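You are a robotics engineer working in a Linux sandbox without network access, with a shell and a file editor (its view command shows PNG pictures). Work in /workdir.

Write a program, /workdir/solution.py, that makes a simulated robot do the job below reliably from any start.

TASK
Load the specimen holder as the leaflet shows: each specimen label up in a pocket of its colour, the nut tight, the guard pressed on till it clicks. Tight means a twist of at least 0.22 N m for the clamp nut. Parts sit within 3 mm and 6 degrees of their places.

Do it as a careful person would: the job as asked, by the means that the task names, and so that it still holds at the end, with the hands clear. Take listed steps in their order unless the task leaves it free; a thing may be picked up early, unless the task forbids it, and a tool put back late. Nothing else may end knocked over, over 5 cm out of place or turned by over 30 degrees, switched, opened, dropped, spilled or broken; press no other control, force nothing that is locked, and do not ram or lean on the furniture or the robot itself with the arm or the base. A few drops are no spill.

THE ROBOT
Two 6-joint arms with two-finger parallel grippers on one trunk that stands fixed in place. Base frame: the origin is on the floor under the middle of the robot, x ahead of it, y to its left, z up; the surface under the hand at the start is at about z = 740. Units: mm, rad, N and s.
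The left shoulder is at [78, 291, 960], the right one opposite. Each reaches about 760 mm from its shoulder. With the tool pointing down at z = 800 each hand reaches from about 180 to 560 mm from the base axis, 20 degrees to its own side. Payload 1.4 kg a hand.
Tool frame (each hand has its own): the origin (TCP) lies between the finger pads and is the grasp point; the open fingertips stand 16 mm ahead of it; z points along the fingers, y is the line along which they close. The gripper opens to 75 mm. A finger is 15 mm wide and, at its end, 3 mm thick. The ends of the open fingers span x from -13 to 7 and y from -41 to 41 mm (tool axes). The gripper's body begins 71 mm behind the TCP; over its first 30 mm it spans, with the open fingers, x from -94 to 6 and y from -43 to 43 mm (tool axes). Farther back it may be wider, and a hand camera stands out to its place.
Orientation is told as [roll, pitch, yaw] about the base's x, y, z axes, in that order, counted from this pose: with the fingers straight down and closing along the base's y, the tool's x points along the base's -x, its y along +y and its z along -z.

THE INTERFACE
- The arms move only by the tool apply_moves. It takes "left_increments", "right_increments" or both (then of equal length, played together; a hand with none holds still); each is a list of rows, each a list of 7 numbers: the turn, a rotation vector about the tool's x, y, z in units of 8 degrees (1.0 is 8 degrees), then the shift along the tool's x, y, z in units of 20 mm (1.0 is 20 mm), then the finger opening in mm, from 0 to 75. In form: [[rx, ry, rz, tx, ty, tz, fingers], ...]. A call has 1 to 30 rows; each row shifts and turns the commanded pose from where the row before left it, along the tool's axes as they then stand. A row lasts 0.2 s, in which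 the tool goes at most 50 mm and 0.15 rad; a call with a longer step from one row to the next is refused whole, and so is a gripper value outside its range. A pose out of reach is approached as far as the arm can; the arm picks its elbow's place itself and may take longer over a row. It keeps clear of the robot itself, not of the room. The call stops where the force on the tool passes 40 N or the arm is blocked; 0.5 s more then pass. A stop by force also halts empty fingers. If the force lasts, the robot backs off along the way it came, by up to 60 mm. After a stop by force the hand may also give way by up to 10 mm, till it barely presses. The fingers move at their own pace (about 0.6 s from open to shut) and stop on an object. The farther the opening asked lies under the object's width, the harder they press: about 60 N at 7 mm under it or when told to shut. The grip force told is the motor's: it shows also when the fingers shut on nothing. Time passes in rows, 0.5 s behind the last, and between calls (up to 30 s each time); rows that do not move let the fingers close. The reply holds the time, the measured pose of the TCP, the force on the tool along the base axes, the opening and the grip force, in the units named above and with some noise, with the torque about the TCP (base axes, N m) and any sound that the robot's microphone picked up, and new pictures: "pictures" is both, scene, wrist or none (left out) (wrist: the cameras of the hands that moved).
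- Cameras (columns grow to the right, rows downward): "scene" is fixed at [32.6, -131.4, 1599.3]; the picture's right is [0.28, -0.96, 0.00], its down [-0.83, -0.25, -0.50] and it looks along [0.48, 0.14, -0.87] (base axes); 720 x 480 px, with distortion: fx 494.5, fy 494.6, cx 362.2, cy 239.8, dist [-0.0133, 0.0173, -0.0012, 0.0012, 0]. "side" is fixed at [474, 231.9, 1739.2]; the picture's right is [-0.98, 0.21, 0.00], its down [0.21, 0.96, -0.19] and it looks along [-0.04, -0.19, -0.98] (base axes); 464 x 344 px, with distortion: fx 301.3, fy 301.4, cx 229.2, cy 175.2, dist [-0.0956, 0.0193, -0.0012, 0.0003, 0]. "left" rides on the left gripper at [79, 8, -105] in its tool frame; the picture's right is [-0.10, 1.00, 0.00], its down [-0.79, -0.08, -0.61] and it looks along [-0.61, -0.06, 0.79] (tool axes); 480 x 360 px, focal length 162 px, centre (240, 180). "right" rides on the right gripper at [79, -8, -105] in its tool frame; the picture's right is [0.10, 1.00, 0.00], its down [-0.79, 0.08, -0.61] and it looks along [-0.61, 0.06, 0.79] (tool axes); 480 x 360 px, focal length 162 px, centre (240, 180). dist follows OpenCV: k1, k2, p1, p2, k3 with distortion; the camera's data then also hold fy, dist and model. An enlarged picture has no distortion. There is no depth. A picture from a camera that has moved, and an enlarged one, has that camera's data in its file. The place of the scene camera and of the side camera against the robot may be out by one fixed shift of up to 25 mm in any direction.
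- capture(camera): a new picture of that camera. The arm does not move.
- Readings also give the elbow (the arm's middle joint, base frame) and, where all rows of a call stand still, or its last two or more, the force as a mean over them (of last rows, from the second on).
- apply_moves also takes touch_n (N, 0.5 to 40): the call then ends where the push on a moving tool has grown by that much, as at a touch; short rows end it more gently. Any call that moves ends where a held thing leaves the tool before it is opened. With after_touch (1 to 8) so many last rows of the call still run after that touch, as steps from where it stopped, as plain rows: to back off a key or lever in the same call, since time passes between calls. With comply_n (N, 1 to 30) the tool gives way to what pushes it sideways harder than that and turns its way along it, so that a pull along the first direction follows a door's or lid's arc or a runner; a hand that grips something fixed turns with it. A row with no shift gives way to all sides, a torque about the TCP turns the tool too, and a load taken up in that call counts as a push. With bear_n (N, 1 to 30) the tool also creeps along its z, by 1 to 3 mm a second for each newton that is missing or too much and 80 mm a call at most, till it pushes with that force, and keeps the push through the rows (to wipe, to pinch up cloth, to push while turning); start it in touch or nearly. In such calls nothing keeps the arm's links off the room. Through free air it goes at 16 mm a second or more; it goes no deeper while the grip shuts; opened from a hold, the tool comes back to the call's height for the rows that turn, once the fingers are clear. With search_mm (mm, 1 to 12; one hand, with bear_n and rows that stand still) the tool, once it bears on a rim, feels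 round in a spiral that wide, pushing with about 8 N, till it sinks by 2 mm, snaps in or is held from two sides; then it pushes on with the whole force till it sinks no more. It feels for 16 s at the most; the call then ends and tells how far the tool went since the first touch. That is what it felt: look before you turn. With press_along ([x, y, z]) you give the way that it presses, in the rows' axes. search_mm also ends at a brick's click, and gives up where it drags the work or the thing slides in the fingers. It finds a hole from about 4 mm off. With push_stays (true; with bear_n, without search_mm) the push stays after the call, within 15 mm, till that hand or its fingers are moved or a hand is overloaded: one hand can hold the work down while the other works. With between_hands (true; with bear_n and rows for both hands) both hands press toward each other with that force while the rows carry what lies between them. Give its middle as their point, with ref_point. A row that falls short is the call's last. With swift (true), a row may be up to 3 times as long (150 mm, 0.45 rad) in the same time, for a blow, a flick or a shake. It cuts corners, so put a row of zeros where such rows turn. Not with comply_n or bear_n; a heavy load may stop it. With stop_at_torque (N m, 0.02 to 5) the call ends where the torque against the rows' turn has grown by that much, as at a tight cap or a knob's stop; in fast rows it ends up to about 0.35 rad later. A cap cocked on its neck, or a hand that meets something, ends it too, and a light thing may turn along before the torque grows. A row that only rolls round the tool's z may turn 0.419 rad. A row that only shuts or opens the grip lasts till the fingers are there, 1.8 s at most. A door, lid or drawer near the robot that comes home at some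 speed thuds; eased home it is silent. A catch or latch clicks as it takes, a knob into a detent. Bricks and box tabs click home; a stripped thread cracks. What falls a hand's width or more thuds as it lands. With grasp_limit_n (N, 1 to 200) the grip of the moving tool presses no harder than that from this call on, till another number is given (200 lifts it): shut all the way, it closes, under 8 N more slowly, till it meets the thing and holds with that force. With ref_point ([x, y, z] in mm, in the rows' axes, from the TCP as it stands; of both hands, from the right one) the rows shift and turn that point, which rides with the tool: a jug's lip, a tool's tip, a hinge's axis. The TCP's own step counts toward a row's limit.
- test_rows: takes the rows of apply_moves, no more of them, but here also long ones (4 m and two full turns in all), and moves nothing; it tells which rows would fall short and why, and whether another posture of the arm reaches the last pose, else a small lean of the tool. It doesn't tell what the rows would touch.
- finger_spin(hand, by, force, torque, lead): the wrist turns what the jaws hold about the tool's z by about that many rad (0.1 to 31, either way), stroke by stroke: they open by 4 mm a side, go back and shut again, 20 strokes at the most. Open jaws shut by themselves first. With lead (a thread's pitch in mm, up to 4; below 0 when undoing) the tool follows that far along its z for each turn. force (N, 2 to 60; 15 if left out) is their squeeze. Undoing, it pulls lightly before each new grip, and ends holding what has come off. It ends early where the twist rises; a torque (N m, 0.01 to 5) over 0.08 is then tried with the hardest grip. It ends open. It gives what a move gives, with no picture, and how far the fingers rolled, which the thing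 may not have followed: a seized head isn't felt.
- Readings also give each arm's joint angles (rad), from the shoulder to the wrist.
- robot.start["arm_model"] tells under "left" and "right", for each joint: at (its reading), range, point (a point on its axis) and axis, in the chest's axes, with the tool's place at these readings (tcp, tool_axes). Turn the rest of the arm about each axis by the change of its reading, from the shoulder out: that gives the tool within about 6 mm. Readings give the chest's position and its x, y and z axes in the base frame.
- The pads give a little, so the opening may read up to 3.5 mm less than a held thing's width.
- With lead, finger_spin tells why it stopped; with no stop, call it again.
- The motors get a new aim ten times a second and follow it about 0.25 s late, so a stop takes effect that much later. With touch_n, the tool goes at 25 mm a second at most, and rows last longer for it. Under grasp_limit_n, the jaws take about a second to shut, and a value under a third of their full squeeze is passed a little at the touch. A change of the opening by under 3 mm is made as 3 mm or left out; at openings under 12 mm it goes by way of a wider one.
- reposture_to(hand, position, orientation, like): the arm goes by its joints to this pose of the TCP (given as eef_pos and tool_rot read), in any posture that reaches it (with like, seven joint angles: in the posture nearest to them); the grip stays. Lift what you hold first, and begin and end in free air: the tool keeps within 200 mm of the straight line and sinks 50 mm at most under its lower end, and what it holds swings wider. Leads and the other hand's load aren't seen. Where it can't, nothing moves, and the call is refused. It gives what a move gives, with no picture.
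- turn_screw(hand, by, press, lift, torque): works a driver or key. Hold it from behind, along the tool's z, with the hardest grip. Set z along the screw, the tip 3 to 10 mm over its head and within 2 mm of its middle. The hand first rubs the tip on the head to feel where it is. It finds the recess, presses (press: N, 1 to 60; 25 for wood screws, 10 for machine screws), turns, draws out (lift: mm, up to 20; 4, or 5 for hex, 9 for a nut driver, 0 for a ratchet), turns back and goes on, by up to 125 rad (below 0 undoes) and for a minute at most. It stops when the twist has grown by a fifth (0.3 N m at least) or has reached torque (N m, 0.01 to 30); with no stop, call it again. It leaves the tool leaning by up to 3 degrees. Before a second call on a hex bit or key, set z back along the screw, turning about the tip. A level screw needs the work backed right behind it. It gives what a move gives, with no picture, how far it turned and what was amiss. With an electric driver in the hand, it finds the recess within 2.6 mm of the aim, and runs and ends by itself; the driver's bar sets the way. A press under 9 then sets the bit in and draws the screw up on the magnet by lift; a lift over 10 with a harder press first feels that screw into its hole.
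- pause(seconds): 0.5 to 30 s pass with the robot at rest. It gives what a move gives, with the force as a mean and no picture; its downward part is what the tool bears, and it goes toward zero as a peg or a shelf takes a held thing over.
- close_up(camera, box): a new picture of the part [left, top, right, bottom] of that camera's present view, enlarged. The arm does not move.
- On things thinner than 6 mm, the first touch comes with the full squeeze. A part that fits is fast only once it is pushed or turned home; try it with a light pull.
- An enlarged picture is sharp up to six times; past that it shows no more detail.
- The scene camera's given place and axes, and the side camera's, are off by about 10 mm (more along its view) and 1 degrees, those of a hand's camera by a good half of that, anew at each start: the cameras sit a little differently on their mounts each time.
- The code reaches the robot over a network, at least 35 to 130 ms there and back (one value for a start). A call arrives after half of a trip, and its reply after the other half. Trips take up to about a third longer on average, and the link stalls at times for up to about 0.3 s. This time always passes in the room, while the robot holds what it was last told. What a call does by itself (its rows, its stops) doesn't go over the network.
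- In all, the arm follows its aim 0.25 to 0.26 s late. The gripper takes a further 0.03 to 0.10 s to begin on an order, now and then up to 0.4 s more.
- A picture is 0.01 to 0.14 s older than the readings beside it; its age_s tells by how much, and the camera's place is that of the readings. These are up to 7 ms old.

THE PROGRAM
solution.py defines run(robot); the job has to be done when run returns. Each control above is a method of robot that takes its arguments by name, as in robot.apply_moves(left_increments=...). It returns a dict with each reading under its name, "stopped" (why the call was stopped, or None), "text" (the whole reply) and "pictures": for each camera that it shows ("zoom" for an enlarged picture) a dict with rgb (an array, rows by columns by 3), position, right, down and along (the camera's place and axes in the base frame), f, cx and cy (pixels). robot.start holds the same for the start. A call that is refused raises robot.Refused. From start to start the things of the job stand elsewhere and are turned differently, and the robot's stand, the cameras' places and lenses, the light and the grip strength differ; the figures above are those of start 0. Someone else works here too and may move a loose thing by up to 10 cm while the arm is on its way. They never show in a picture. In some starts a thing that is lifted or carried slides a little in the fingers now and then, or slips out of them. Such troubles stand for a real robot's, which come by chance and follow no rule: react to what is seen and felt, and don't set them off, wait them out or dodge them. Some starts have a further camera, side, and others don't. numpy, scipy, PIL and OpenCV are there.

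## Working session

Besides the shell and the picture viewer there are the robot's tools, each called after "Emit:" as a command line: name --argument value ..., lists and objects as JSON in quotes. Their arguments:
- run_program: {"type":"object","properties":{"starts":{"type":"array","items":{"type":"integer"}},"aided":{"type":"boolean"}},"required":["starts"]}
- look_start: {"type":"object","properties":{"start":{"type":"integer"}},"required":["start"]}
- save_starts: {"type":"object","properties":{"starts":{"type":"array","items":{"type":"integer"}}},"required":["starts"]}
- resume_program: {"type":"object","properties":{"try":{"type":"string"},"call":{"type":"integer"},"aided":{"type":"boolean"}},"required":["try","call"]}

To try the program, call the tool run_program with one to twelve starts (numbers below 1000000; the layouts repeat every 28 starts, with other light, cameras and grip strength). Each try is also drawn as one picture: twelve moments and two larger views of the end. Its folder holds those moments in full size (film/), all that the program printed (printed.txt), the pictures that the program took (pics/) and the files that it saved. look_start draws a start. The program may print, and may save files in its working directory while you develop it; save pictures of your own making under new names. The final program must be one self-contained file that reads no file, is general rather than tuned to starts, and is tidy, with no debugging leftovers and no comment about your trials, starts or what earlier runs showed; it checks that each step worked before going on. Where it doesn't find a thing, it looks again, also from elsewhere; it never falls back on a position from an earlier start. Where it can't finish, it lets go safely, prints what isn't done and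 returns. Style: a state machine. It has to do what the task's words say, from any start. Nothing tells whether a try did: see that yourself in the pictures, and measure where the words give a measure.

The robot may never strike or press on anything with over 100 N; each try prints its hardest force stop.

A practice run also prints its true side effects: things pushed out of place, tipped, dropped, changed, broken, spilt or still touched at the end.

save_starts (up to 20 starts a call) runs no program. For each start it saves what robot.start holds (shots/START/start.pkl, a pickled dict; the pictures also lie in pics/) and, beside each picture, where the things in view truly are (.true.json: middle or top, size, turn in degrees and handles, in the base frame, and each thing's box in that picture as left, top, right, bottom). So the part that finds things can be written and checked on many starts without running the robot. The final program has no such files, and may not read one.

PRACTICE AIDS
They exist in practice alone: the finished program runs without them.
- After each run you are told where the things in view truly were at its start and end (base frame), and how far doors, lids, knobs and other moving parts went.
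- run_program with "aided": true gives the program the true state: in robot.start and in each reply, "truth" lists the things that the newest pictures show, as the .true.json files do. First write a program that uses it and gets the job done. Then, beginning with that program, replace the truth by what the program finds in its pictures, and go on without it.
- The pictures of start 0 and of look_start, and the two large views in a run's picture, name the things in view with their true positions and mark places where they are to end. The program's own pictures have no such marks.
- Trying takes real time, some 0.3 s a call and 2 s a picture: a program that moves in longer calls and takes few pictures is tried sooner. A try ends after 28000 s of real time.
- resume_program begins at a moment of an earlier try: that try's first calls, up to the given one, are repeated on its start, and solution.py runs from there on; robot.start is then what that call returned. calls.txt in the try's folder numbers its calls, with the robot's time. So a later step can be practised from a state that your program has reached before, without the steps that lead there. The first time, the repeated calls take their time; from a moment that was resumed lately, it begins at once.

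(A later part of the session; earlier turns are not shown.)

```bash
cd /workdir; mkdir -p dev; cat > dev/kin.py <<'EOF'
import numpy as np, pickle, time
import cv2
from scipy.spatial.transform import Rotation as Rot

DOWN = np.diag([-1.0, 1.0, -1.0])
JOINTS = [0, 1, 3, 4, 5, 6]

def rotm(v):
    return cv2.Rodrigues(np.asarray(v, float))[0]
def rotv(R):
    return Rot.from_matrix(R).as_rotvec()
def pose(R=None, p=None):
    T = np.eye(4)
    if R is not None: T[:3, :3] = R
    if p is not None: T[:3, 3] = p
    return T
def inv(T):
    return pose(T[:3, :3].T, -T[:3, :3].T @ T[:3, 3])
def ortho(R):
    u, _, vt = np.linalg.svd(R)
    return u @ vt
def read_pose(r, h):
    return pose(Rot.from_euler('xyz', r[h + '_tool_rot']).as_matrix() @ DOWN, r[h + '_eef_pos'])
def read_q(r, h):
    return np.array(r[h + '_joint angles'], float)[JOINTS]
def cam_pose(p):
    return pose(ortho(np.array([p['right'], p['down'], p['along']]).T), p['position'])

class Chain:
    def __init__(self, start, h):
        m = start['arm_model'][h]
        C = pose(ortho(np.array(start['chest axes']).T), start['chest position'])
        self.q0 = np.array(m['at'])[JOINTS]
        self.lim = np.array(m['range'])[JOINTS]
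        self.pt = np.array(m['point'])[JOINTS] @ C[:3, :3].T + C[:3, 3]
        ax = np.array(m['axis'])[JOINTS] @ C[:3, :3].T
        self.ax = ax / np.linalg.norm(ax, axis=1)[:, None]
        self.T0 = C @ pose(ortho(np.array(m['tool_axes']).T), m['tcp'])
    def fk(self, q, full=False):
        R, p = np.eye(3), np.zeros(3)
        ax, pt = np.zeros((6, 3)), np.zeros((6, 3))
        for i in range(6):
            ax[i], pt[i] = R @ self.ax[i], R @ self.pt[i] + p
            R = R @ rotm(self.ax[i] * (q[i] - self.q0[i]))
            p = pt[i] - R @ self.pt[i]
        T = pose(R, p) @ self.T0
        if not full: return T
        J = np.vstack([np.cross(ax, T[:3, 3] - pt).T, ax.T])
        return T, J, pt
    def ik(self, T, q, margin=0.0, iters=40):
        q = np.array(q, float); W = np.array([1, 1, 1, 200, 200, 200.])
        for _ in range(iters):
            S, J, _ = self.fk(q, True)
            e = np.r_[T[:3, 3] - S[:3, 3], rotv(T[:3, :3] @ S[:3, :3].T)] * W
            n = np.linalg.norm(e)
            if n < 0.01: break
            A = J * W[:, None]
            d = np.linalg.solve(A.T @ A + (1 + 2*n) * np.eye(6), A.T @ e)
            q = np.clip(q + d * min(1, 0.4 / np.abs(d).max()), self.lim[:, 0] + margin, self.lim[:, 1] - margin)
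        return q, n

def rows_between(A, poses, grip):
    rows = []
    for B in poses:
        D = inv(A) @ B
        rows.append([float(x) for x in np.r_[rotv(D[:3, :3]) / np.radians(8), D[:3, 3] / 20.0, grip]])
        A = B
    return rows
EOF
cat > /tmp/e.py <<'EOF'
def run(robot):
    ch={h:Chain(robot.start,h) for h in ('left','right')}
    qc={h:ch[h].q0.copy() for h in ch}
    log=[]
    def goq(qs, n=None, still=2):
        rows={}
        if n is None:
            n=1
            for h in qs:
                D=inv(ch[h].fk(qc[h]))@ch[h].fk(qs[h])
                n=max(n,int(np.ceil(max(np.linalg.norm(D[:3,3])/25,np.abs(qs[h]-qc[h]).max()/0.07,np.linalg.norm(rotv(D[:3,:3]))/0.08))))
        for h in qs:
            P=[ch[h].fk(qc[h]+(qs[h]-qc[h])*(k+1)/n) for k in range(n)]
            rows[h+'_increments']=rows_between(ch[h].fk(qc[h]),P+[P[-1]]*still,75)
            qc[h]=qs[h].copy()
        r=robot.apply_moves(**rows)
        log.append(({h:qc[h].copy() for h in qc},{k:v for k,v in r.items() if k!='pictures'}))
        if 'reach' in r['text'] or r['stopped']: print(r['text'])
        return r
    rng=np.random.default_rng(0)
    for base in ([0.1,0.5,1.4,1.1,1.57,0.2],[0.1,0.95,0.75,0.95,1.57,0.0]):
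        base=np.array(base)
        goq({h:base for h in ch})
        # slow triangle wave
        for s,k in ((1,6),(-1,12),(1,12)):
            for i in range(k):
                goq({h:qc[h]+s*0.008 for h in ch})
        for i in range(25):
            goq({h:base+rng.uniform(-1,1,6)*0.06 for h in ch})
            if i%5==0: goq({h:qc[h] for h in ch},n=1,still=4)
    pickle.dump((robot.start['arm_model'],robot.start['chest axes'],robot.start['chest position'],log),open('log.pkl','wb'))
EOF
cat dev/kin.py /tmp/e.py > solution.py
```

```text
(no output)
```

Emit:
run_program --starts '[0,3]'

```text
start 0: the program ran to its end; ended at 168 s after 122 calls; force stops 0; side effects: none; picture: runs/005_start0/film.png
truly, at the start (base frame, mm): loading plate middle [573.0, -61.0, 753.0], turned -127.0 degrees; holder disc middle [743.0, 151.0, 774.0], turned -124.0 degrees; black specimen middle [368.0, -256.0, 752.0], turned -120.0 degrees; green specimen middle [529.0, -286.0, 752.0], turned 58.0 degrees; red specimen middle [504.0, 122.0, 752.0], turned 43.0 degrees; black specimen middle [342.0, -158.0, 752.0], turned 136.0 degrees; green specimen middle [261.0, -76.0, 752.0], turned 118.0 degrees; red specimen middle [378.0, 16.0, 752.0], turned -1.0 degrees; pressure plate middle [584.0, 265.0, 749.0], turned 107.0 degrees; clamp nut middle [395.0, -131.0, 747.0], turned 135.0 degrees; thread guard middle [431.0, 154.0, 750.0], turned -151.0 degrees; black plug middle [206.0, -238.0, 747.0], turned 45.0 degrees; red plug middle [146.0, -151.0, 747.0], turned 45.0 degrees; blue plug middle [221.0, -296.0, 747.0], turned 45.0 degrees; rectifier middle [311.0, -431.0, 791.0], turned -135.0 degrees
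truly, at the end (base frame, mm): loading plate middle [573.0, -61.0, 753.0], turned -127.0 degrees; holder disc middle [743.0, 151.0, 774.0], turned -124.0 degrees; black specimen middle [368.0, -256.0, 752.0], turned -120.0 degrees; green specimen middle [529.0, -286.0, 752.0], turned 58.0 degrees; red specimen middle [504.0, 122.0, 752.0], turned 43.0 degrees; black specimen middle [342.0, -158.0, 752.0], turned 136.0 degrees; green specimen middle [261.0, -76.0, 752.0], turned 118.0 degrees; red specimen middle [378.0, 16.0, 752.0], turned -1.0 degrees; pressure plate middle [584.0, 265.0, 749.0], turned 107.0 degrees; clamp nut middle [395.0, -131.0, 747.0], turned 135.0 degrees; thread guard middle [431.0, 154.0, 750.0], turned -151.0 degrees; leaflet middle [802.0, -177.0, 873.0], turned -127.0 degrees; rectifier middle [311.0, -431.0, 791.0], turned -135.0 degrees; blue plug middle [221.0, -296.0, 747.0], turned 45.0 degrees; black plug middle [206.0, -238.0, 747.0], turned 45.0 degrees

start 3: the program ran to its end; ended at 175 s after 122 calls; force stops 0; side effects: none; picture: runs/005_start3/film.png
truly, at the start (base frame, mm): loading plate middle [607.0, -92.0, 753.0], turned 47.0 degrees; holder disc middle [792.0, 133.0, 774.0], turned -44.0 degrees; black specimen middle [351.0, -278.0, 752.0], turned -8.0 degrees; green specimen middle [444.0, -49.0, 752.0], turned -1.0 degrees; red specimen middle [530.0, -199.0, 752.0], turned -120.0 degrees; black specimen middle [463.0, -175.0, 752.0], turned -171.0 degrees; green specimen middle [263.0, -169.0, 752.0], turned -179.0 degrees; red specimen middle [359.0, -190.0, 752.0], turned 120.0 degrees; pressure plate middle [573.0, 154.0, 749.0], turned 146.0 degrees; clamp nut middle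 [425.0, 23.0, 747.0], turned 148.0 degrees; thread guard middle [363.0, -48.0, 750.0], turned 6.0 degrees; rectifier middle [346.0, -467.0, 791.0], turned -135.0 degrees; blue plug middle [257.0, -332.0, 747.0], turned 45.0 degrees; black plug middle [241.0, -274.0, 747.0], turned 45.0 degrees; red plug middle [182.0, -186.0, 747.0], turned 45.0 degrees; hull cell middle [187.0, -598.0, 811.0], turned -135.0 degrees
truly, at the end (base frame, mm): loading plate middle [607.0, -92.0, 753.0], turned 47.0 degrees; holder disc middle [792.0, 133.0, 774.0], turned -44.0 degrees; black specimen middle [351.0, -278.0, 752.0], turned -8.0 degrees; green specimen middle [444.0, -49.0, 752.0], turned -1.0 degrees; red specimen middle [530.0, -199.0, 752.0], turned -120.0 degrees; black specimen middle [463.0, -175.0, 752.0], turned -171.0 degrees; green specimen middle [263.0, -169.0, 752.0], turned -179.0 degrees; red specimen middle [359.0, -190.0, 752.0], turned 120.0 degrees; pressure plate middle [573.0, 154.0, 749.0], turned 146.0 degrees; clamp nut middle [425.0, 23.0, 747.0], turned 148.0 degrees; thread guard middle [363.0, -48.0, 750.0], turned 6.0 degrees; leaflet middle [758.0, -279.0, 873.0], turned -139.0 degrees; rectifier middle [346.0, -467.0, 791.0], turned -135.0 degrees; blue plug middle [257.0, -332.0, 747.0], turned 45.0 degrees; black plug middle [241.0, -274.0, 747.0], turned 45.0 degrees
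```

```bash
cd /workdir; ls runs runs/*start3; python3 -c "import matplotlib; print(matplotlib.__version__)"
```

```text
runs:
002_start0
004_start0
005_start0
005_start3

runs/005_start3:
calls.txt
film
film.png
log.pkl
pics
printed.txt
solution.pyTraceback (most recent call last):
  File "<string>", line 1, in <module>
    import matplotlib; print(matplotlib.__version__)
    ^^^^^^^^^^^^^^^^^
ModuleNotFoundError: No module named 'matplotlib'
```

```bash
cd /workdir; cat runs/005_start0/printed.txt | head; cat > /tmp/a.py <<'EOF'
import sys; sys.path.insert(0,'dev')
from kin import *
np.set_printoptions(precision=1, suppress=True, linewidth=220)
am,ca,cp,log=pickle.load(open(sys.argv[1],'rb'))
st={'arm_model':am,'chest axes':ca,'chest position':cp}
h=sys.argv[2]
ch=Chain(st,h); pq=ch.q0
for qc,r in log[int(sys.argv[3]):int(sys.argv[4])]:
    q=read_q(r,h); T,J,_=ch.fk(q,True)
    J[:3]/=1000
    tau=-J.T@np.r_[r[h+'_mean force'],r[h+'_wrist_torque']]
    print(np.round((qc[h]-q)*1000).astype(int), 'dq',np.round((q-pq)*1000).astype(int), 'tau',np.round(tau*100).astype(int), 'fkerr',T[:3,3]-r[h+'_eef_pos'])
    pq=q
EOF
python3 /tmp/a.py runs/005_start0/log.pkl right 0 61
```

```text
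[ -3  22 -19 -24 -13 -18] dq [-419  246 -232 -128    5 -287] tau [  -9  -89 -224 -166    1   -1] fkerr [-0.1 -0.2 -0.3]
[  3  21  -7 -16  -5 -10] dq [ 2  9 -4  0  0  0] tau [  -2  -34 -133 -117    1   -3] fkerr [-0.1  0.  -0. ]
[  8  19   2 -10   1  -2] dq [ 3 10 -1  2  2  0] tau [ 21  -7 -89 -87  -2   5] fkerr [-0.1 -0.2  0.2]
[ 9 23 10 -2  9  6] dq [7 4 0 0 0 0] tau [ 19  34 -33 -56  -9   7] fkerr [-0.   0.2  0.2]
[ 5 24 11  6 14 12] dq [12  7  7  0  3  2] tau [13 65 38 -5  2  6] fkerr [-0.   0.2 -0. ]
[ 7 22  9 13 18 18] dq [ 6 10 10  1  4  2] tau [ 14  65  25 -17  -2  11] fkerr [0.1 0.4 0.1]
[ 5 21 17 19 14 16] dq [10  9  0  2 12 10] tau [21 61 30 -7 -6 13] fkerr [ 0.3 -0.3  0.1]
[-1 13  9 11  8 10] dq [-2  0  0  0 -2 -2] tau [-19  62  47  10  14   2] fkerr [0.2 0.1 0.4]
[-6  5 -1  5  0  2] dq [-3  0  2 -2  0  0] tau [-20  11  11   7  10  -4] fkerr [ 0.1  0.  -0.1]
[-7 -1 -9 -2 -6 -6] dq [-7 -2  0 -1 -2  0] tau [-8  5 34 29  0 -7] fkerr [-0.   0.2  0.6]
[ -6 -11 -15 -10 -13 -14] dq [-9  2 -2  0 -1  0] tau [ -23  -78 -111  -57    5   -7] fkerr [0.3 0.3 0.2]
[ -7 -17 -25 -16 -17 -17] dq [-7 -2  2 -2 -4 -5] tau [-22 -72 -63 -18   9 -14] fkerr [ 0.   0.1 -0.1]
[ -6 -25 -17 -19 -18 -16] dq [ -9   0 -16  -5  -7  -9] tau [-19 -88 -61  -6   1 -11] fkerr [ 0.  -0.2 -0.1]
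[ -4 -33 -20 -22 -16 -19] dq [-10   0  -5  -5 -10  -5] tau [-22 -95 -47  13   2 -16] fkerr [ 0.3 -0.1 -0.2]
[ -7 -33 -19 -26 -19 -17] dq [ -5  -8  -9  -4  -5 -10] tau [ -26 -111  -60    9    5  -11] fkerr [ 0.1 -0.3 -0.1]
[ -6 -27 -25 -18 -18 -18] dq [ -9 -14  -2 -16  -9  -7] tau [-20 -96 -53   7  -1 -10] fkerr [0.8 0.  0.2]
[ -4 -33 -20 -23 -17 -15] dq [-10  -2 -13  -3  -9 -11] tau [ -16 -112  -63    9   -2  -12] fkerr [-0.1 -0.3 -0.1]
[ -5 -36 -15 -26 -15 -13] dq [ -7  -5 -13  -5 -10 -10] tau [ -35 -105  -67   -4   12  -11] fkerr [-0.1 -0.1 -0.4]
[ -4 -33 -22 -23 -16 -14] dq [ -9 -11  -1 -11  -7  -7] tau [ -21 -106  -60    3    1   -9] fkerr [-0.4  0.2 -0.7]
[  1 -23 -14 -13  -9  -6] dq [ 3 -2  0 -2  1  0] tau [  1 -49  24  52   0  -4] fkerr [-0.2 -0.1  0. ]
[  5 -15  -4  -5  -1   2] dq [ 4  0 -2  0  0  0] tau [ 30  -1  66  64 -13   0] fkerr [0.4 0.1 0.5]
[ 4 -9  4  1  5  8] dq [9 2 0 2 2 2] tau [ 27  50 122  88  -6   4] fkerr [-0.1  0.1 -0.2]
[ 7 -1  7  9 13 15] dq [5 0 5 0 0 1] tau [ 25  61 124  88  -5   5] fkerr [ 0.2  0.1 -0.1]
[ 5  7 13 15 16 19] dq [10  0  2  2  5  4] tau [ 46  52  71  40 -10   7] fkerr [0.  0.  0.4]
[ 6 15 14 21 15 17] dq [ 7  0  7  2  9 10] tau [ 45  86  87  35 -13   9] fkerr [0.1 0.2 0.5]
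[ 5 21 13 21 14 16] dq [9 2 9 8 9 9] tau [30 84 50 -1 -4  8] fkerr [0.  0.4 0.1]
[ 8 24 11 23 17 15] dq [ 5  5 10  6  5  9] tau [ 38  70  47   6 -14  12] fkerr [-0.   0.3  0. ]
[ 7 28  7 28 16 16] dq [ 9  4 12  3  9  7] tau [28 90 55 -3 -6  7] fkerr [ 0.3 -0.2 -0.1]
[ 6 22 11 24 15 19] dq [ 9 14  4 12  9  5] tau [ 5 65 44  6  4 12] fkerr [-0.1  0.6  0.2]
[ 7 22 11 21 15 18] dq [ 7  8  8 11  8  9] tau [23 66 35 -6 -8 14] fkerr [0.2 0.6 0.2]
[ 7 21 15 21 19 19] dq [8 9 4 8 4 7] tau [ 28  59  30  -7 -10  12] fkerr [-0.2  0.4 -0.2]
[ -9   3 -28  21   9 -19] dq [-19  -2   0   4   0 -70] tau [ -13  -99 -162  -85   13   -7] fkerr [-0.2 -0.   0.2]
[ -9   3 -26  21   9 -19] dq [ 0  0 -2  0  0  0] tau [  -6  -85 -146  -80    8  -13] fkerr [0.  0.1 0.2]
[ -6 -31 -20 -24  -7  17] dq [-40  -3 -68 -52  -2  42] tau [ -20 -102  -63   -2   -5    6] fkerr [-0.1  0.3 -0.2]
[  6 -33  -7  20 -19 -17] dq [35 -2  0 28 -5 -7] tau [ 25 -53  34  78 -10  -7] fkerr [ 0.  -0.  -0.3]
[ -1 -36  22  14 -18  18] dq [ -5  -3   2  26 -37   3] tau [  9  51 198 171 -10  -3] fkerr [0.1 0.1 0.2]
[ -7 -31  15   5 -15 -18] dq [-25 -28  14  -2  -2 -33] tau [-25  35 167 149   6 -11] fkerr [ 0.2  0.3 -0.2]
[ -9  22   9 -15  16  14] dq [-14  42  -4 -63  16  73] tau [-35  77  48 -10  26   4] fkerr [-0.   0.2 -0.5]
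[ -9  22   9 -15  16  14] dq [0 0 0 0 0 0] tau [-25  81  56  -1  18   6] fkerr [ 0.1  0.3 -0.3]
[  0 -32  14  25   7   0] dq [81 -4 42  7 -2 -3] tau [ 20  54 200 171  -4  -2] fkerr [0.  0.4 0.4]
[ -1  22 -21  25  15  18] dq [ -2   7 -54  44  46   3] tau [   0  -84 -200 -138   -1   15] fkerr [ 0.1 -0.2 -0.2]
[ -9  19   5 -12 -20  13] dq [ -7  -2   4  -2 -30   2] tau [-27  18 -19 -35  -1   2] fkerr [-0.1 -0.2 -0.2]
[ -5 -25  15 -20  18 -14] dq [ -9  -5  69 -49  10 -77] tau [-20  59 183 135  15 -16] fkerr [0.3 0.3 0.4]
[  6 -22 -29   9 -10  11] dq [  5 -38 -52  -2  -3  33] tau [ 33 -95 -56   6 -16  10] fkerr [-0.1 -0.3 -0.3]
[  6 -22 -27   9 -10  11] dq [ 0  0 -2  0  0  0] tau [ 17 -93 -68  -9 -15   9] fkerr [ 0.2 -0.3  0. ]
[  3  -5   5  25  15 -19] dq [ 11   0  19  20   7 -19] tau [ 20  54 125  93   2  -7] fkerr [ 0.1 -0.1 -0.5]
[ -4  -3 -30  24 -16  18] dq [-107   -2  -22    8  -38   30] tau [ -11 -103 -147  -76   -7    8] fkerr [ 0.2 -0.  -0.1]
[  6  26   2 -14 -13  19] dq [48 44 52 -3 -4 19] tau [  8  57  33 -15  -8   4] fkerr [-0.1  0.3 -0. ]
[ 6  5 -8 17 15  8] dq [47  1 -3 47 51 -3] tau [   4  -56 -123  -78    4    3] fkerr [-0.1 -0.4  0.2]
[ -4  17 -21 -17 -20 -13] dq [-49   0   0 -12 -53  -6] tau [ -22  -75 -180 -133    2   -5] fkerr [ 0.   0.2 -0.1]
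[ -4  17 -21 -17 -20 -13] dq [0 0 0 0 0 0] tau [ -20  -74 -181 -138    0   -4] fkerr [-0.2  0.2 -0.2]
[  5 -21 -25 -19  17 -19] dq [ 61   0 -25 -44  21 -34] tau [  8 -98 -93 -35   8  -7] fkerr [ 0.1 -0.   0. ]
[ -2 -21 -31  26 -18  -1] dq [-89 -24 -24  19 -35   6] tau [   8 -112  -72   11  -14    1] fkerr [0.1 0.5 0. ]
[ -5 -32  11  16  20 -16] dq [ -9 -28  54  -1  11 -12] tau [-16  59 209 174  20 -16] fkerr [-0.5  0.1 -0.2]
[ -3  24 -32  29  14  13] dq [  0   5 -37   8   5  70] tau [ -19  -94 -213 -143    7   12] fkerr [ 0.1 -0.2 -0.1]
[  4  25 -26  23   4 -18] dq [ 61  40 -22   9  -3 -49] tau [   1  -93 -213 -147   -3   -2] fkerr [-0.4 -0.1 -0.3]
[  4  25 -24  23   4 -18] dq [ 0  0 -2  0  0  0] tau [  11  -78 -207 -154   -7   -2] fkerr [-0.  -0.   0.2]
[  6  13  15 -21  14 -20] dq [  4  -3  49 -17  40 -10] tau [24 89 94 27 -1 -6] fkerr [-0.  -0.3  0.1]
[  7  17 -17  17  16  19] dq [  3   3 -47   7   1  52] tau [  25  -88 -203 -141  -11   15] fkerr [-0.2 -0.   0.1]
[  7 -23  16  19 -17  -5] dq [ 21  -5  54  -2 -31  -2] tau [ 30  50 174 146 -17  -7] fkerr [ 0.2 -0.3  0.4]
[ -5 -14 -17  18  16  -2] dq [-47   4 -56  29  14   4] tau [ -24  -98 -123  -50   14    0] fkerr [-0.2 -0.2 -0.5]
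```

```bash
cd /workdir; cat > /tmp/a.py <<'EOF'
import sys; sys.path.insert(0,'dev')
from kin import *
np.set_printoptions(precision=3, suppress=True, linewidth=220)
for run in ('runs/005_start0','runs/005_start3'):
  am,ca,cp,log=pickle.load(open(run+'/log.pkl','rb'))
  st={'arm_model':am,'chest axes':ca,'chest position':cp}
  for h in ('left','right'):
    ch=Chain(st,h)
    for part in (log[:61],log[61:]):
        E=[];D=[];pq=None
        for qc,r in part:
            q=read_q(r,h)
            if pq is not None: E.append(qc[h]-q); D.append(q-pq)
            pq=q
        E=np.array(E)*1000;D=np.array(D)*1000
        print(run,h,' '.join('[%+.0f±%.1f %+.0f±%.1f]'%(E[D[:,j]>7,j].mean(),E[D[:,j]>7,j].std(),E[D[:,j]<-7,j].mean(),E[D[:,j]<-7,j].std()) for j in range(6)))
    for hyp in range(3):
        A=[];b=[]
        for qc,r in log:
            q=read_q(r,h); T,J,_=ch.fk(q,True); J[:3]/=1000; e=qc[h]-q
            if hyp==0: M=np.linalg.inv(J.T)[:3]
            elif hyp==1: M=np.linalg.pinv(J[:3].T)
            else: M=np.c_[np.linalg.inv(J[:3,:3].T),np.zeros((3,3))]
            A.append(np.c_[-M*e,-M]); b.append(r[h+'_mean force'])
        A=np.vstack(A);b=np.concatenate(b)
        x=np.linalg.lstsq(A,b,rcond=1e-4)[0]; print('   hyp',hyp,x,np.std(A@x-b),np.std(b))
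EOF
python3 /tmp/a.py
```

```text
runs/005_start0 left [+8±2.3 -6±1.9] [+23±2.4 -31±2.0] [+8±5.0 -17±3.7] [+20±4.5 -23±2.6] [+13±1.9 -13±1.7] [+13±2.8 -11±1.6]
runs/005_start0 left [+7±2.3 -4±2.5] [+14±20.1 -19±18.9] [+2±13.8 +4±11.4] [+14±9.1 -18±10.4] [+14±2.2 -12±1.8] [+12±2.0 -13±2.6]
   hyp 0 [34.747 18.73   7.013 -3.368 12.02   5.409  2.66   0.448  0.437  0.499 -0.825 -2.605] 2.1732887656196236 2.785194963811925
   hyp 1 [ 41.56   28.336  78.461 -16.232  -3.817  46.429  -0.371  -1.408   2.294  -1.94    0.229   4.331] 2.276422046857219 2.785194963811925
   hyp 2 [39.511 26.095 18.437  0.    -0.     0.    -0.022 -0.074 -0.078  0.     0.     0.   ] 2.237100747327908 2.785194963811925
runs/005_start0 right [+5±1.8 -6±2.0] [+22±1.8 -28±4.7] [+11±3.9 -23±5.7] [+22±3.9 -20±2.8] [+16±1.6 -17±1.5] [+16±2.3 -17±1.9]
runs/005_start0 right [+4±2.3 -4±1.6] [+19±19.1 -22±20.7] [-1±9.1 -15±11.1] [+18±15.2 -17±11.1] [+15±1.6 -17±2.8] [+15±1.6 -17±2.5]
   hyp 0 [31.86  17.341 14.325 -8.064  9.135  5.591 -2.692  0.372  0.54   0.496  0.838  2.613] 1.7237229499091478 2.489585198795609
   hyp 1 [33.883 35.204 80.104  4.757 -4.652 92.715 -0.222 -0.677  1.183 -0.521  2.572 12.23 ] 1.8382422341931541 2.489585198795609
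   hyp 2 [39.745 25.428 27.343 -0.     0.     0.     0.007 -0.137  0.123  0.     0.     0.   ] 1.8568565410474367 2.489585198795609
runs/005_start3 left [+7±2.0 -6±1.7] [+23±2.2 -32±4.4] [+9±3.4 -18±3.4] [+16±8.0 -18±2.9] [+17±2.3 -18±2.0] [+12±2.7 -9±2.2]
runs/005_start3 left [+6±2.0 -3±3.1] [+7±22.4 -26±18.5] [+5±12.2 -11±12.6] [+11±13.0 -16±13.1] [+18±1.8 -17±1.9] [+11±2.3 -11±1.9]
   hyp 0 [ 33.642  19.285  13.482 -12.313   8.971   3.807  -0.267   0.428   0.404   0.465   0.107   0.211] 1.5433486943223258 2.340564324444737
   hyp 1 [40.623 36.428 67.362  8.946 -6.667 21.33  -0.233 -1.813  2.885 -2.558  0.664  4.459] 1.7567889214066919 2.340564324444737
   hyp 2 [38.524 26.845 27.858  0.     0.     0.    -0.04  -0.114 -0.124  0.     0.     0.   ] 1.721362007187652 2.340564324444737
runs/005_start3 right [+9±2.1 -7±2.3] [+23±2.7 -30±2.4] [+12±3.1 -21±4.6] [+21±4.6 -20±2.7] [+17±1.1 -17±2.2] [+13±2.5 -11±1.8]
runs/005_start3 right [+6±2.4 -7±2.7] [+34±2.8 -24±12.7] [-8±9.6 -24±7.7] [+24±10.2 -12±6.5] [+16±2.0 -17±1.9] [+10±1.8 -12±1.9]
   hyp 0 [34.639 21.794 16.236 -8.46   1.783  4.702  0.775  0.939  1.216  1.096 -0.112 -0.789] 1.709733234378404 2.794616688701741
   hyp 1 [ 34.651  36.257 106.098   0.531  -2.414 100.745  -0.307   0.14   -0.087   0.928   3.474  16.335] 2.034646503245325 2.794616688701741
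   hyp 2 [37.342 27.5   31.002 -0.    -0.     0.     0.002 -0.224  0.195  0.     0.     0.   ] 2.0278661308888397 2.794616688701741
```

```bash
cd /workdir; cat > /tmp/a.py <<'EOF'
import sys; sys.path.insert(0,'dev')
from kin import *
np.set_printoptions(precision=1, suppress=True, linewidth=220)
am,ca,cp,log=pickle.load(open(sys.argv[1],'rb'))
st={'arm_model':am,'chest axes':ca,'chest position':cp}
h=sys.argv[2]
ch=Chain(st,h); pq=ch.q0
for qc,r in log[int(sys.argv[3]):int(sys.argv[4])]:
    q=read_q(r,h); T,J,_=ch.fk(q,True)
    J[:3]/=1000
    tau=-J.T@np.r_[r[h+'_mean force'],r[h+'_wrist_torque']]
    print(np.round((qc[h]-q)*1000).astype(int), 'dq',np.round((q-pq)*1000).astype(int), 'F',np.array(r[h+'_mean force']),r[h+'_wrist_torque'],np.round(ch.fk(qc[h])[:3,3]-T[:3,3]),r['t'])
    pq=q
EOF
python3 /tmp/a.py runs/005_start0/log.pkl right 61 110
```

```text
[  2  32 -21 -22  -4 -14] dq [-424  686 -880 -280   -4 -491] F [-9.6 -0.6 -1.8] [-0.03, 0.15, -0.07] [ 8.  2. -9.] 86.2
[  9  35 -17  -9   4  -6] dq [ 1  5  4 -5  0  0] F [-7.  -1.1 -0.4] [0.02, 0.07, -0.02] [  3.   4. -13.] 87.4
[ 8 29 -5 -4 10  0] dq [ 9 14 -4  3  2  2] F [-6.5 -1.2 -0.3] [-0.05, 0.0, 0.06] [ -0.   3. -14.] 88.6
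[ 4 39 -6  7 13  8] dq [12 -2  9 -3  5  0] F [-2.1 -1.1  1.1] [0.06, 0.02, 0.09] [ -3.   0. -19.] 89.8
[ 8 38 -2 17 19 15] dq [ 4  9  4 -2  2  1] F [-0.6 -0.7  2. ] [0.08, 0.01, 0.13] [ -6.   1. -20.] 91.0
[ 4 32  3 21 15 14] dq [12 14  3  4 12  9] F [-0.7 -0.8  1.7] [0.03, -0.12, 0.05] [ -8.  -1. -19.] 92.2
[ 8 35  0 31 18 15] dq [ 4  5 11 -2  5  7] F [-0.1 -0.8  1.8] [0.04, -0.09, 0.1] [-11.   0. -20.] 93.3
[ 2 25 -2 20 11  9] dq [-2  2 -6  3 -1 -2] F [-1.9 -0.3  0.7] [0.04, -0.07, 0.02] [ -6.  -1. -13.] 94.5
[ -2  17 -12  13   3   1] dq [-4  0  2 -1  0  0] F [-0.8 -0.2  0.3] [0.02, -0.03, 0.02] [-1. -2. -6.] 95.7
[ -7   9 -20   7  -3  -7] dq [-3  0  0 -2 -2  0] F [-0.7  0.6 -0.3] [-0.03, 0.03, -0.03] [ 3. -3.  1.] 96.9
[ -8  -3 -18  -6 -11 -15] dq [ -7   4 -10   5   0   0] F [-4.9 -0.2 -1.5] [-0.02, 0.04, -0.08] [ 6. -3.  8.] 98.1
[ -5  -9 -29 -11 -17 -22] dq [-11  -2   3  -3  -2  -1] F [-2.3  0.3 -1.7] [-0.01, 0.08, -0.08] [ 9.  0. 15.] 99.3
[ -5 -19 -16 -20 -15 -16] dq [ -8   2 -21   1 -10 -14] F [-1.6  0.2 -2.1] [-0.03, 0.09, -0.12] [ 9. -0. 17.] 100.5
[ -7 -30 -15 -27 -21 -17] dq [-6  3 -9 -1 -2 -7] F [-1.5  0.7 -2.4] [-0.04, 0.1, -0.11] [11. -0. 23.] 101.7
[ -5 -33 -25 -17 -17 -16] dq [-10  -5   2 -18 -12  -9] F [ 2.   0.5 -2. ] [-0.04, 0.07, -0.12] [11.  0. 27.] 103.1
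[ -4 -46 -11 -25 -16 -17] dq [ -9   5 -22   0  -9  -7] F [ 0.6  0.7 -2.4] [-0.02, 0.08, -0.12] [10.  0. 31.] 104.3
[ -5 -45 -10 -26 -21 -18] dq [-7 -9 -9 -7 -3 -7] F [ 0.7  0.7 -2.3] [-0.04, 0.1, -0.07] [ 9.  1. 30.] 105.5
[ -5 -43 -16 -25 -15 -16] dq [ -8 -10  -2  -9 -14 -10] F [ 1.7  0.8 -2.3] [-0.04, 0.11, -0.11] [10. -0. 32.] 106.7
[ -7 -37 -22 -20 -17 -18] dq [ -6 -14  -2 -13  -6  -6] F [ 2.   0.9 -2.3] [-0.01, 0.15, -0.09] [ 9. -1. 30.] 107.9
[  1 -29 -13 -13  -9 -10] dq [ 0  0 -1  1  0  0] F [ 2.   0.6 -1.8] [-0.01, 0.04, -0.07] [ 6.  2. 22.] 109.0
[  3 -16 -15   0  -1  -2] dq [ 6 -5 10 -5  0  0] F [5.7 0.2 0.6] [-0.04, 0.06, 0.0] [ 3.  2. 14.] 110.2
[ 6 -8 -7  8  5  4] dq [5 0 0 0 2 2] F [6.4 0.2 1.3] [-0.01, -0.01, 0.01] [-0.  3.  6.] 111.4
[ 9 -3  6 12 13 12] dq [ 5  3 -5  4  0  0] F [ 3.1 -0.5  0.7] [0.04, -0.05, 0.12] [-4.  3. -1.] 112.6
[ 6  7 -2 20 16 15] dq [11 -2 16  0  5  5] F [ 3.2 -0.2  1.2] [0.04, -0.07, 0.08] [-5.  1. -5.] 113.8
[ 6 15  6 20 15 16] dq [8 0 0 8 9 7] F [ 0.5 -0.9  0.7] [-0.01, -0.1, 0.1] [ -7.   1. -12.] 115.0
[ 7 26 -3 31 14 18] dq [ 7 -3 17 -3  9  6] F [ 2.3 -0.6  2.4] [0.06, -0.09, 0.1] [ -8.   2. -15.] 116.1
[ 8 32  0 29 15 18] dq [ 7  2  5 10  7  8] F [-0.6 -0.8  1.2] [0.03, -0.1, 0.08] [ -9.   2. -19.] 117.3
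[ 5 33  4 23 16 15] dq [11  7  4 14  7 11] F [-1.9 -1.1  1.4] [0.03, -0.1, 0.12] [ -8.  -0. -20.] 118.5
[ 5 41 -5 33 14 16] dq [ 8  0 17 -2 10  7] F [-0.3 -0.7  1.7] [0.02, -0.07, 0.09] [-10.  -0. -22.] 119.7
[ 6 41 -4 34 15 17] dq [7 8 7 7 7 7] F [-0.2 -0.6  2.2] [0.03, -0.08, 0.1] [-10.   0. -22.] 120.9
[ 5 38 -5 31 14 15] dq [ 9 11  9 11  9 10] F [-0.3 -0.8  1.9] [0.04, -0.08, 0.12] [ -9.  -0. -20.] 122.0
[ -4  28   4 -23 -17 -13] dq [-35   0   3 -12 -56 -33] F [-2.6  0.5  1.3] [-0.07, 0.1, -0.07] [  2.   0. -14.] 123.8
[ -4  28   4 -21 -15 -13] dq [ 0  0  0 -2 -2  0] F [-2.5  0.3  1.3] [-0.04, 0.11, -0.1] [  2.  -0. -14.] 125.3
[ -3  24 -15 -14  14 -20] dq [-42  10 -33   9  58 -30] F [-10.2  -0.7  -1.6] [0.07, 0.03, -0.02] [ 5. -5. -7.] 126.8
[ -1 -51  -3 -36 -20  13] dq [ 88  -5 -19 -33 -54  63] F [ 1.4 -0.1 -2.5] [-0.11, 0.07, 0.03] [10.  5. 32.] 128.6
[ -3   6   2 -16 -10 -19] dq [-25  -3   7 -14   0  -5] F [2.1 0.7 1. ] [-0.03, 0.11, -0.08] [ 3. -0. -3.] 130.0
[ -7 -25  -1  28  -2 -22] dq [-66  -9  16  55   3 -37] F [8.  0.8 0.2] [0.04, -0.1, -0.07] [-5. -5. 12.] 131.6
[  4 -29  -8 -10  11  -3] dq [ 43 -11  38 -57   0  -1] F [12.1  0.9  1.3] [0.03, 0.1, 0.0] [ 6.  1. 19.] 133.1
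[  4 -29 -10 -10  11  -3] dq [0 0 2 0 0 0] F [11.4  0.9  1.3] [0.02, 0.12, 0.03] [ 6.  1. 20.] 134.8
[ -1 -21 -26 -14  16 -16] dq [ -3  20 -96  14  54 -14] F [-0.1  0.1 -2. ] [0.12, 0.13, -0.02] [ 9. -3. 22.] 136.1
[  6  23  21  23   5 -15] dq [31 -4 31 50 -3  0] F [-0.4 -0.6  1.3] [0.04, -0.09, -0.05] [-12.   1. -20.] 137.7
[ -5 -46   1  11 -18  14] dq [-78 -21 -24  21 -44  50] F [ 0.5  0.2 -3. ] [-0.09, -0.12, 0.01] [-1.  1. 24.] 139.3
[  1  18  20  -3  13 -19] dq [101  35  35   2  13 -24] F [-0.1 -0.3  2. ] [0.09, 0.02, -0.05] [ -5.  -3. -16.] 141.1
[ -5  -2 -30 -19  -9  11] dq [-31  11 -30 -16  -4   1] F [-4.1 -0.7 -2.1] [-0.07, 0.11, 0.04] [11.  0. 12.] 142.7
[ -5  -2 -28 -19  -9  11] dq [ 0  0 -2  0  0  0] F [-4.1 -0.4 -2. ] [-0.08, 0.07, 0.03] [10.  0. 11.] 144.3
[ -5   6  -5 -14  14  14] dq [-54 -16  47 -57  44   4] F [5.8 0.3 2. ] [0.0, 0.07, 0.12] [ 4. -4. -1.] 145.7
[  1  19   3   2 -13   3] dq [ 52   5 -10   5 -21  -2] F [-0.6  0.2  1.2] [-0.09, -0.03, -0.03] [ -3.   3. -12.] 147.1
[ -1   1   0  28 -22 -20] dq [-59  -7  17   3 -37 -31] F [3.  0.5 0.7] [-0.05, -0.11, -0.11] [-7.  2. -2.] 148.4
[ -6  20  -7   4 -10  -1] dq [-11  -2  11  -1   0   0] F [4.1 0.7 1.9] [-0.06, 0.02, -0.06] [-1. -2. -8.] 149.8
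```

```bash
cd /workdir; cat > dev/devarm.py <<'EOF'

np.set_printoptions(precision=1, suppress=True, linewidth=220)
class Dev:
    def __init__(s, robot):
        s.robot=robot; s.ch={h:Chain(robot.start,h) for h in ('left','right')}
        s.qc={h:s.ch[h].q0.copy() for h in s.ch}; s.g={h:75 for h in s.ch}; s.r=robot.start; s.log=[]; s.pics=[]
    def T(s,h): return s.ch[h].fk(s.qc[h])
    def goq(s,h,q,n=None,still=2,**kw):
        c=s.ch[h]; q=np.array(q,float)
        if n is None:
            P=[c.fk(s.qc[h]+(q-s.qc[h])*k/10) for k in range(11)]
            L=sum(np.linalg.norm((inv(a)@b)[:3,3]) for a,b in zip(P,P[1:])); A=sum(np.linalg.norm(rotv((inv(a)@b)[:3,:3])) for a,b in zip(P,P[1:]))
            n=max(1,int(np.ceil(max(L/30,np.abs(q-s.qc[h]).max()/0.1,A/0.1))))
        P=[c.fk(s.qc[h]+(q-s.qc[h])*(k+1)/n) for k in range(n)]
        rows=rows_between(c.fk(s.qc[h]),P+[P[-1]]*still,s.g[h]); s.qc[h]=q.copy()
        for i in range(0,len(rows),30):
            s.r=r=s.robot.apply_moves(**{h+'_increments':rows[i:i+30]},**kw)
            s.note(h,r)
        return r
    def note(s,h,r):
        s.r=r
        s.log.append((h,s.qc[h].copy(),{k:v for k,v in r.items() if k!='pictures'}))
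        ex=[l for l in r['text'].split('\n') if not l.startswith(('left_','right_','t:','chest','left joints','right joints','truth'))]
        if ex: print('   !',ex)
    def go(s,h,T,**kw):
        q,e=s.ch[h].ik(T,s.qc[h],0.02,100)
        if e>1: print('ik err',e)
        return s.goq(h,q,**kw)
    def grip(s,h,g,**kw):
        s.g[h]=g; return s.goq(h,s.qc[h],n=1,still=3,**kw)
    def show(s,tag,h):
        r=s.r
        print(tag,r['t'],'pos',np.array(r[h+'_eef_pos']),'cmd',s.T(h)[:3,3],'qe',np.round((s.qc[h]-read_q(r,h))*1000).astype(int),'F',np.array(r.get(h+'_mean force',r[h+'_ft_force'])),r[h+'_wrist_torque'],r[h+'_opening'],r[h+'_grip_force'],r['stopped'])
    def pic(s,cam,box=None,tag=''):
        r=s.robot.capture(camera=cam) if box is None else s.robot.close_up(camera=cam,box=[int(b) for b in box])
        p=list(r['pictures'].values())[0]
        s.pics.append(dict(p,cam=cam,tag=tag,box=box,state={k:v for k,v in s.r.items() if k!='pictures'},truth=r.get('truth'),qc={h:s.qc[h].copy() for h in s.qc}))
        return p
    def zoom_at(s,cam,X,half,tag=''):
        if cam in ('left','right'):
            M=inv(read_pose(s.robot.start,cam))@cam_pose(s.robot.start['pictures'][cam]); C=read_pose(s.r,cam)@M
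        else: C=cam_pose(s.robot.start['pictures'][cam])
        p=s.robot.start['pictures'][cam]; H,W=p['rgb'].shape[:2]
        x=inv(C)@np.r_[X,1]; u=p['f']*x[0]/x[2]+p['cx']; v=p['f']*x[1]/x[2]+p['cy']
        b=min(max(p['f']*half/x[2],H/12),H/2); a=b*W/H
        u=np.clip(u,a,W-a); v=np.clip(v,b,H-b)
        return s.pic(cam,[u-a,v-b,u+a,v+b],tag)
    def save(s):
        pickle.dump(dict(start=s.robot.start,log=s.log,pics=s.pics),open('log.pkl','wb'))
def toolT(p,az,tilt,roll=0):
    return pose(rotm([0,0,az])@rotm([0,-tilt,0])@DOWN@rotm([0,0,roll]),p)
EOF
cat > /tmp/e.py <<'EOF'
def run(robot):
    d=Dev(robot); h='right'; rad=np.radians
    try:
        d.go('left',toolT([250,380,950],0.3,0))
        d.grip(h,0)
        d.go(h,toolT([460,-215,850],0.2,rad(20))); d.show('above',h)
        for z in list(range(790,690,-10))+list(range(680,600,-20)):
            d.go(h,toolT([460,-215,z],0.2,rad(20)),still=3); d.show('z%d'%z,h)
            if d.r['stopped']: break
        d.go(h,toolT([460,-215,800],0.2,rad(20))); d.show('up',h)
        d.go(h,toolT([460,-215,700],0.2,rad(20)),n=20,touch_n=4); d.show('touch',h); print(d.r['text'])
        d.goq(h,d.qc[h],n=1); d.show('zero',h)
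        d.go(h,toolT([460,-215,760],0.2,rad(20))); d.show('up60',h)
        d.qc[h]=read_q(d.r,h)
        d.go(h,toolT([460,-215,765],0.2,rad(20))); d.show('down',h)
        down=(d.T(h)[:3,:3].T@[0,0,-1]).tolist()
        d.goq(h,d.qc[h],n=1,still=10,bear_n=15,press_along=down); d.show('bear',h); print(d.r['text'])
        d.goq(h,d.qc[h],n=1); d.show('zero',h)
        d.goq(h,d.qc[h],n=1,still=10,bear_n=28,press_along=down); d.show('bear',h); print(d.r['text'])
        d.goq(h,d.qc[h],n=1); d.show('zero',h)
        d.go(h,toolT([460,-215,825],0.2,rad(20))); d.show('up60',h)
    finally:
        d.save()
EOF
cat dev/kin.py dev/devarm.py /tmp/e.py > solution.py
```

```text
(no output)
```

Emit:
run_program --starts '[0]'

```text
start 0: the program ran to its end; ended at 43 s after 24 calls; force stops 1, the hardest at 48 N; side effects: none; picture: runs/006_start0/film.png
truly, at the start (base frame, mm): loading plate middle [573.0, -61.0, 753.0], turned -127.0 degrees; holder disc middle [743.0, 151.0, 774.0], turned -124.0 degrees; black specimen middle [368.0, -256.0, 752.0], turned -120.0 degrees; green specimen middle [529.0, -286.0, 752.0], turned 58.0 degrees; red specimen middle [504.0, 122.0, 752.0], turned 43.0 degrees; black specimen middle [342.0, -158.0, 752.0], turned 136.0 degrees; green specimen middle [261.0, -76.0, 752.0], turned 118.0 degrees; red specimen middle [378.0, 16.0, 752.0], turned -1.0 degrees; pressure plate middle [584.0, 265.0, 749.0], turned 107.0 degrees; clamp nut middle [395.0, -131.0, 747.0], turned 135.0 degrees; thread guard middle [431.0, 154.0, 750.0], turned -151.0 degrees; black plug middle [206.0, -238.0, 747.0], turned 45.0 degrees; red plug middle [146.0, -151.0, 747.0], turned 45.0 degrees; blue plug middle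 [221.0, -296.0, 747.0], turned 45.0 degrees; rectifier middle [311.0, -431.0, 791.0], turned -135.0 degrees
truly, at the end (base frame, mm): loading plate middle [573.0, -61.0, 753.0], turned -127.0 degrees; holder disc middle [743.0, 151.0, 774.0], turned -124.0 degrees; black specimen middle [368.0, -256.0, 752.0], turned -120.0 degrees; green specimen middle [529.0, -286.0, 752.0], turned 58.0 degrees; red specimen middle [504.0, 122.0, 752.0], turned 43.0 degrees; black specimen middle [342.0, -158.0, 752.0], turned 136.0 degrees; green specimen middle [261.0, -76.0, 752.0], turned 118.0 degrees; red specimen middle [378.0, 16.0, 752.0], turned -1.0 degrees; pressure plate middle [584.0, 265.0, 749.0], turned 107.0 degrees; clamp nut middle [395.0, -131.0, 747.0], turned 135.0 degrees; thread guard middle [431.0, 154.0, 750.0], turned -151.0 degrees; blue plug middle [221.0, -296.0, 747.0], turned 45.0 degrees; black plug middle [206.0, -238.0, 747.0], turned 45.0 degrees; rectifier middle [311.0, -431.0, 791.0], turned -135.0 degrees; red plug middle [146.0, -151.0, 747.0], turned 45.0 degrees; leaflet middle [802.0, -177.0, 873.0], turned -127.0 degrees
.6, 949.1]
left_tool_rot: [0.0, 0.029, 0.307]
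left_ft_force: [0.6, 0.7, 0.2]
left_mean force: [0.11, -0.13, -0.04]
left_wrist_torque: [-0.07, 0.02, -0.01]
left_opening: 75.0
left_grip_force: 0.1
left_joint angles: [-0.377, -0.063, 0.0, 2.014, 1.22, 1.573, -0.07]
left_elbow: [63.0, 301.0, 1223.0]
right_eef_pos: [468.7, -212.0, 750.3]
right_tool_rot: [0.007, -0.38, 0.191]
right_ft_force: [-7.2, -0.6, 16.6]
right_mean force: [-2.03, 0.38, 7.26]
right_wrist_torque: [0.03, 0.05, -0.06]
right_opening: 0.0
right_grip_force: 0.1
right_joint angles: [0.209, 0.688, 0.0, 1.888, 0.187, 1.571, 0.019]
right_elbow: [243.0, -260.9, 1164.0]
right joints allow a turn about the tool's z of: [2.094, -2.094]
chest position: [-0.2, -0.1, 960.0]
chest axes: [[1.0, 0.0, 0.0004], [0.0, 1.0, -0.0001], [-0.0004, 0.0001, 1.0]]
stops so far: 1, the hardest at 48 N
   ! ['stops so far: 1, the hardest at 48 N']
zero 37.4 pos [ 468.8 -212.   750.2] cmd [ 460. -215.  765.] qe [  1 -47  -1  78   3 -10] F [-7.4 -0.4 17.9] [-0.01, 0.09, -0.07] 0.0 0.1 None
   ! ['stops so far: 1, the hardest at 48 N']
bear 40.1 pos [ 468.9 -212.1  749.8] cmd [ 460. -215.  765.] qe [  2 -48   0  80   5 -10] F [-13.   -2.   27.5] [0.07, -0.17, -0.05] 0.0 0.1 None
t: 40.1
left_eef_pos: [246.8, 377.6, 949.1]
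left_tool_rot: [0.0, 0.029, 0.307]
left_ft_force: [0.5, -1.4, 0.5]
left_mean force: [0.0, -0.03, -0.08]
left_wrist_torque: [0.01, -0.02, 0.05]
left_opening: 75.0
left_grip_force: 0.1
left_joint angles: [-0.377, -0.063, 0.0, 2.014, 1.22, 1.573, -0.07]
left_elbow: [63.0, 301.0, 1223.0]
right_eef_pos: [468.9, -212.1, 749.8]
right_tool_rot: [0.011, -0.381, 0.189]
right_ft_force: [-15.3, -2.8, 29.4]
right_mean force: [-12.99, -2.03, 27.5]
right_wrist_torque: [0.07, -0.17, -0.05]
right_opening: 0.0
right_grip_force: 0.1
right_joint angles: [0.208, 0.689, 0.0, 1.887, 0.185, 1.569, 0.019]
right_elbow: [244.2, -260.9, 1164.0]
right joints allow a turn about the tool's z of: [2.094, -2.094]
chest position: [-0.6, -0.0, 960.1]
chest axes: [[1.0, 0.0, 0.0008], [0.0, 1.0, -0.0001], [-0.0008, 0.0001, 1.0]]
stops so far: 1, the hardest at 48 N
   ! ['stops so far: 1, the hardest at 48 N']
zero 41.3 pos [ 468.9 -212.2  749.8] cmd [ 460. -215.  765.] qe [  2 -48   0  78   7 -10] F [-14.8  -2.6  29.2] [0.06, -0.17, -0.06] 0.0 0.1 None
   ! ['stops so far: 1, the hardest at 48 N']
up60 42.9 pos [ 463.9 -213.3  753.3] cmd [ 460. -215.  825.] qe [   2 -166  -70  250    7  -10] F [ 2.9  1.2 -3.3] [0.1, -0.11, -0.08] 0.0 0.1 None
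```

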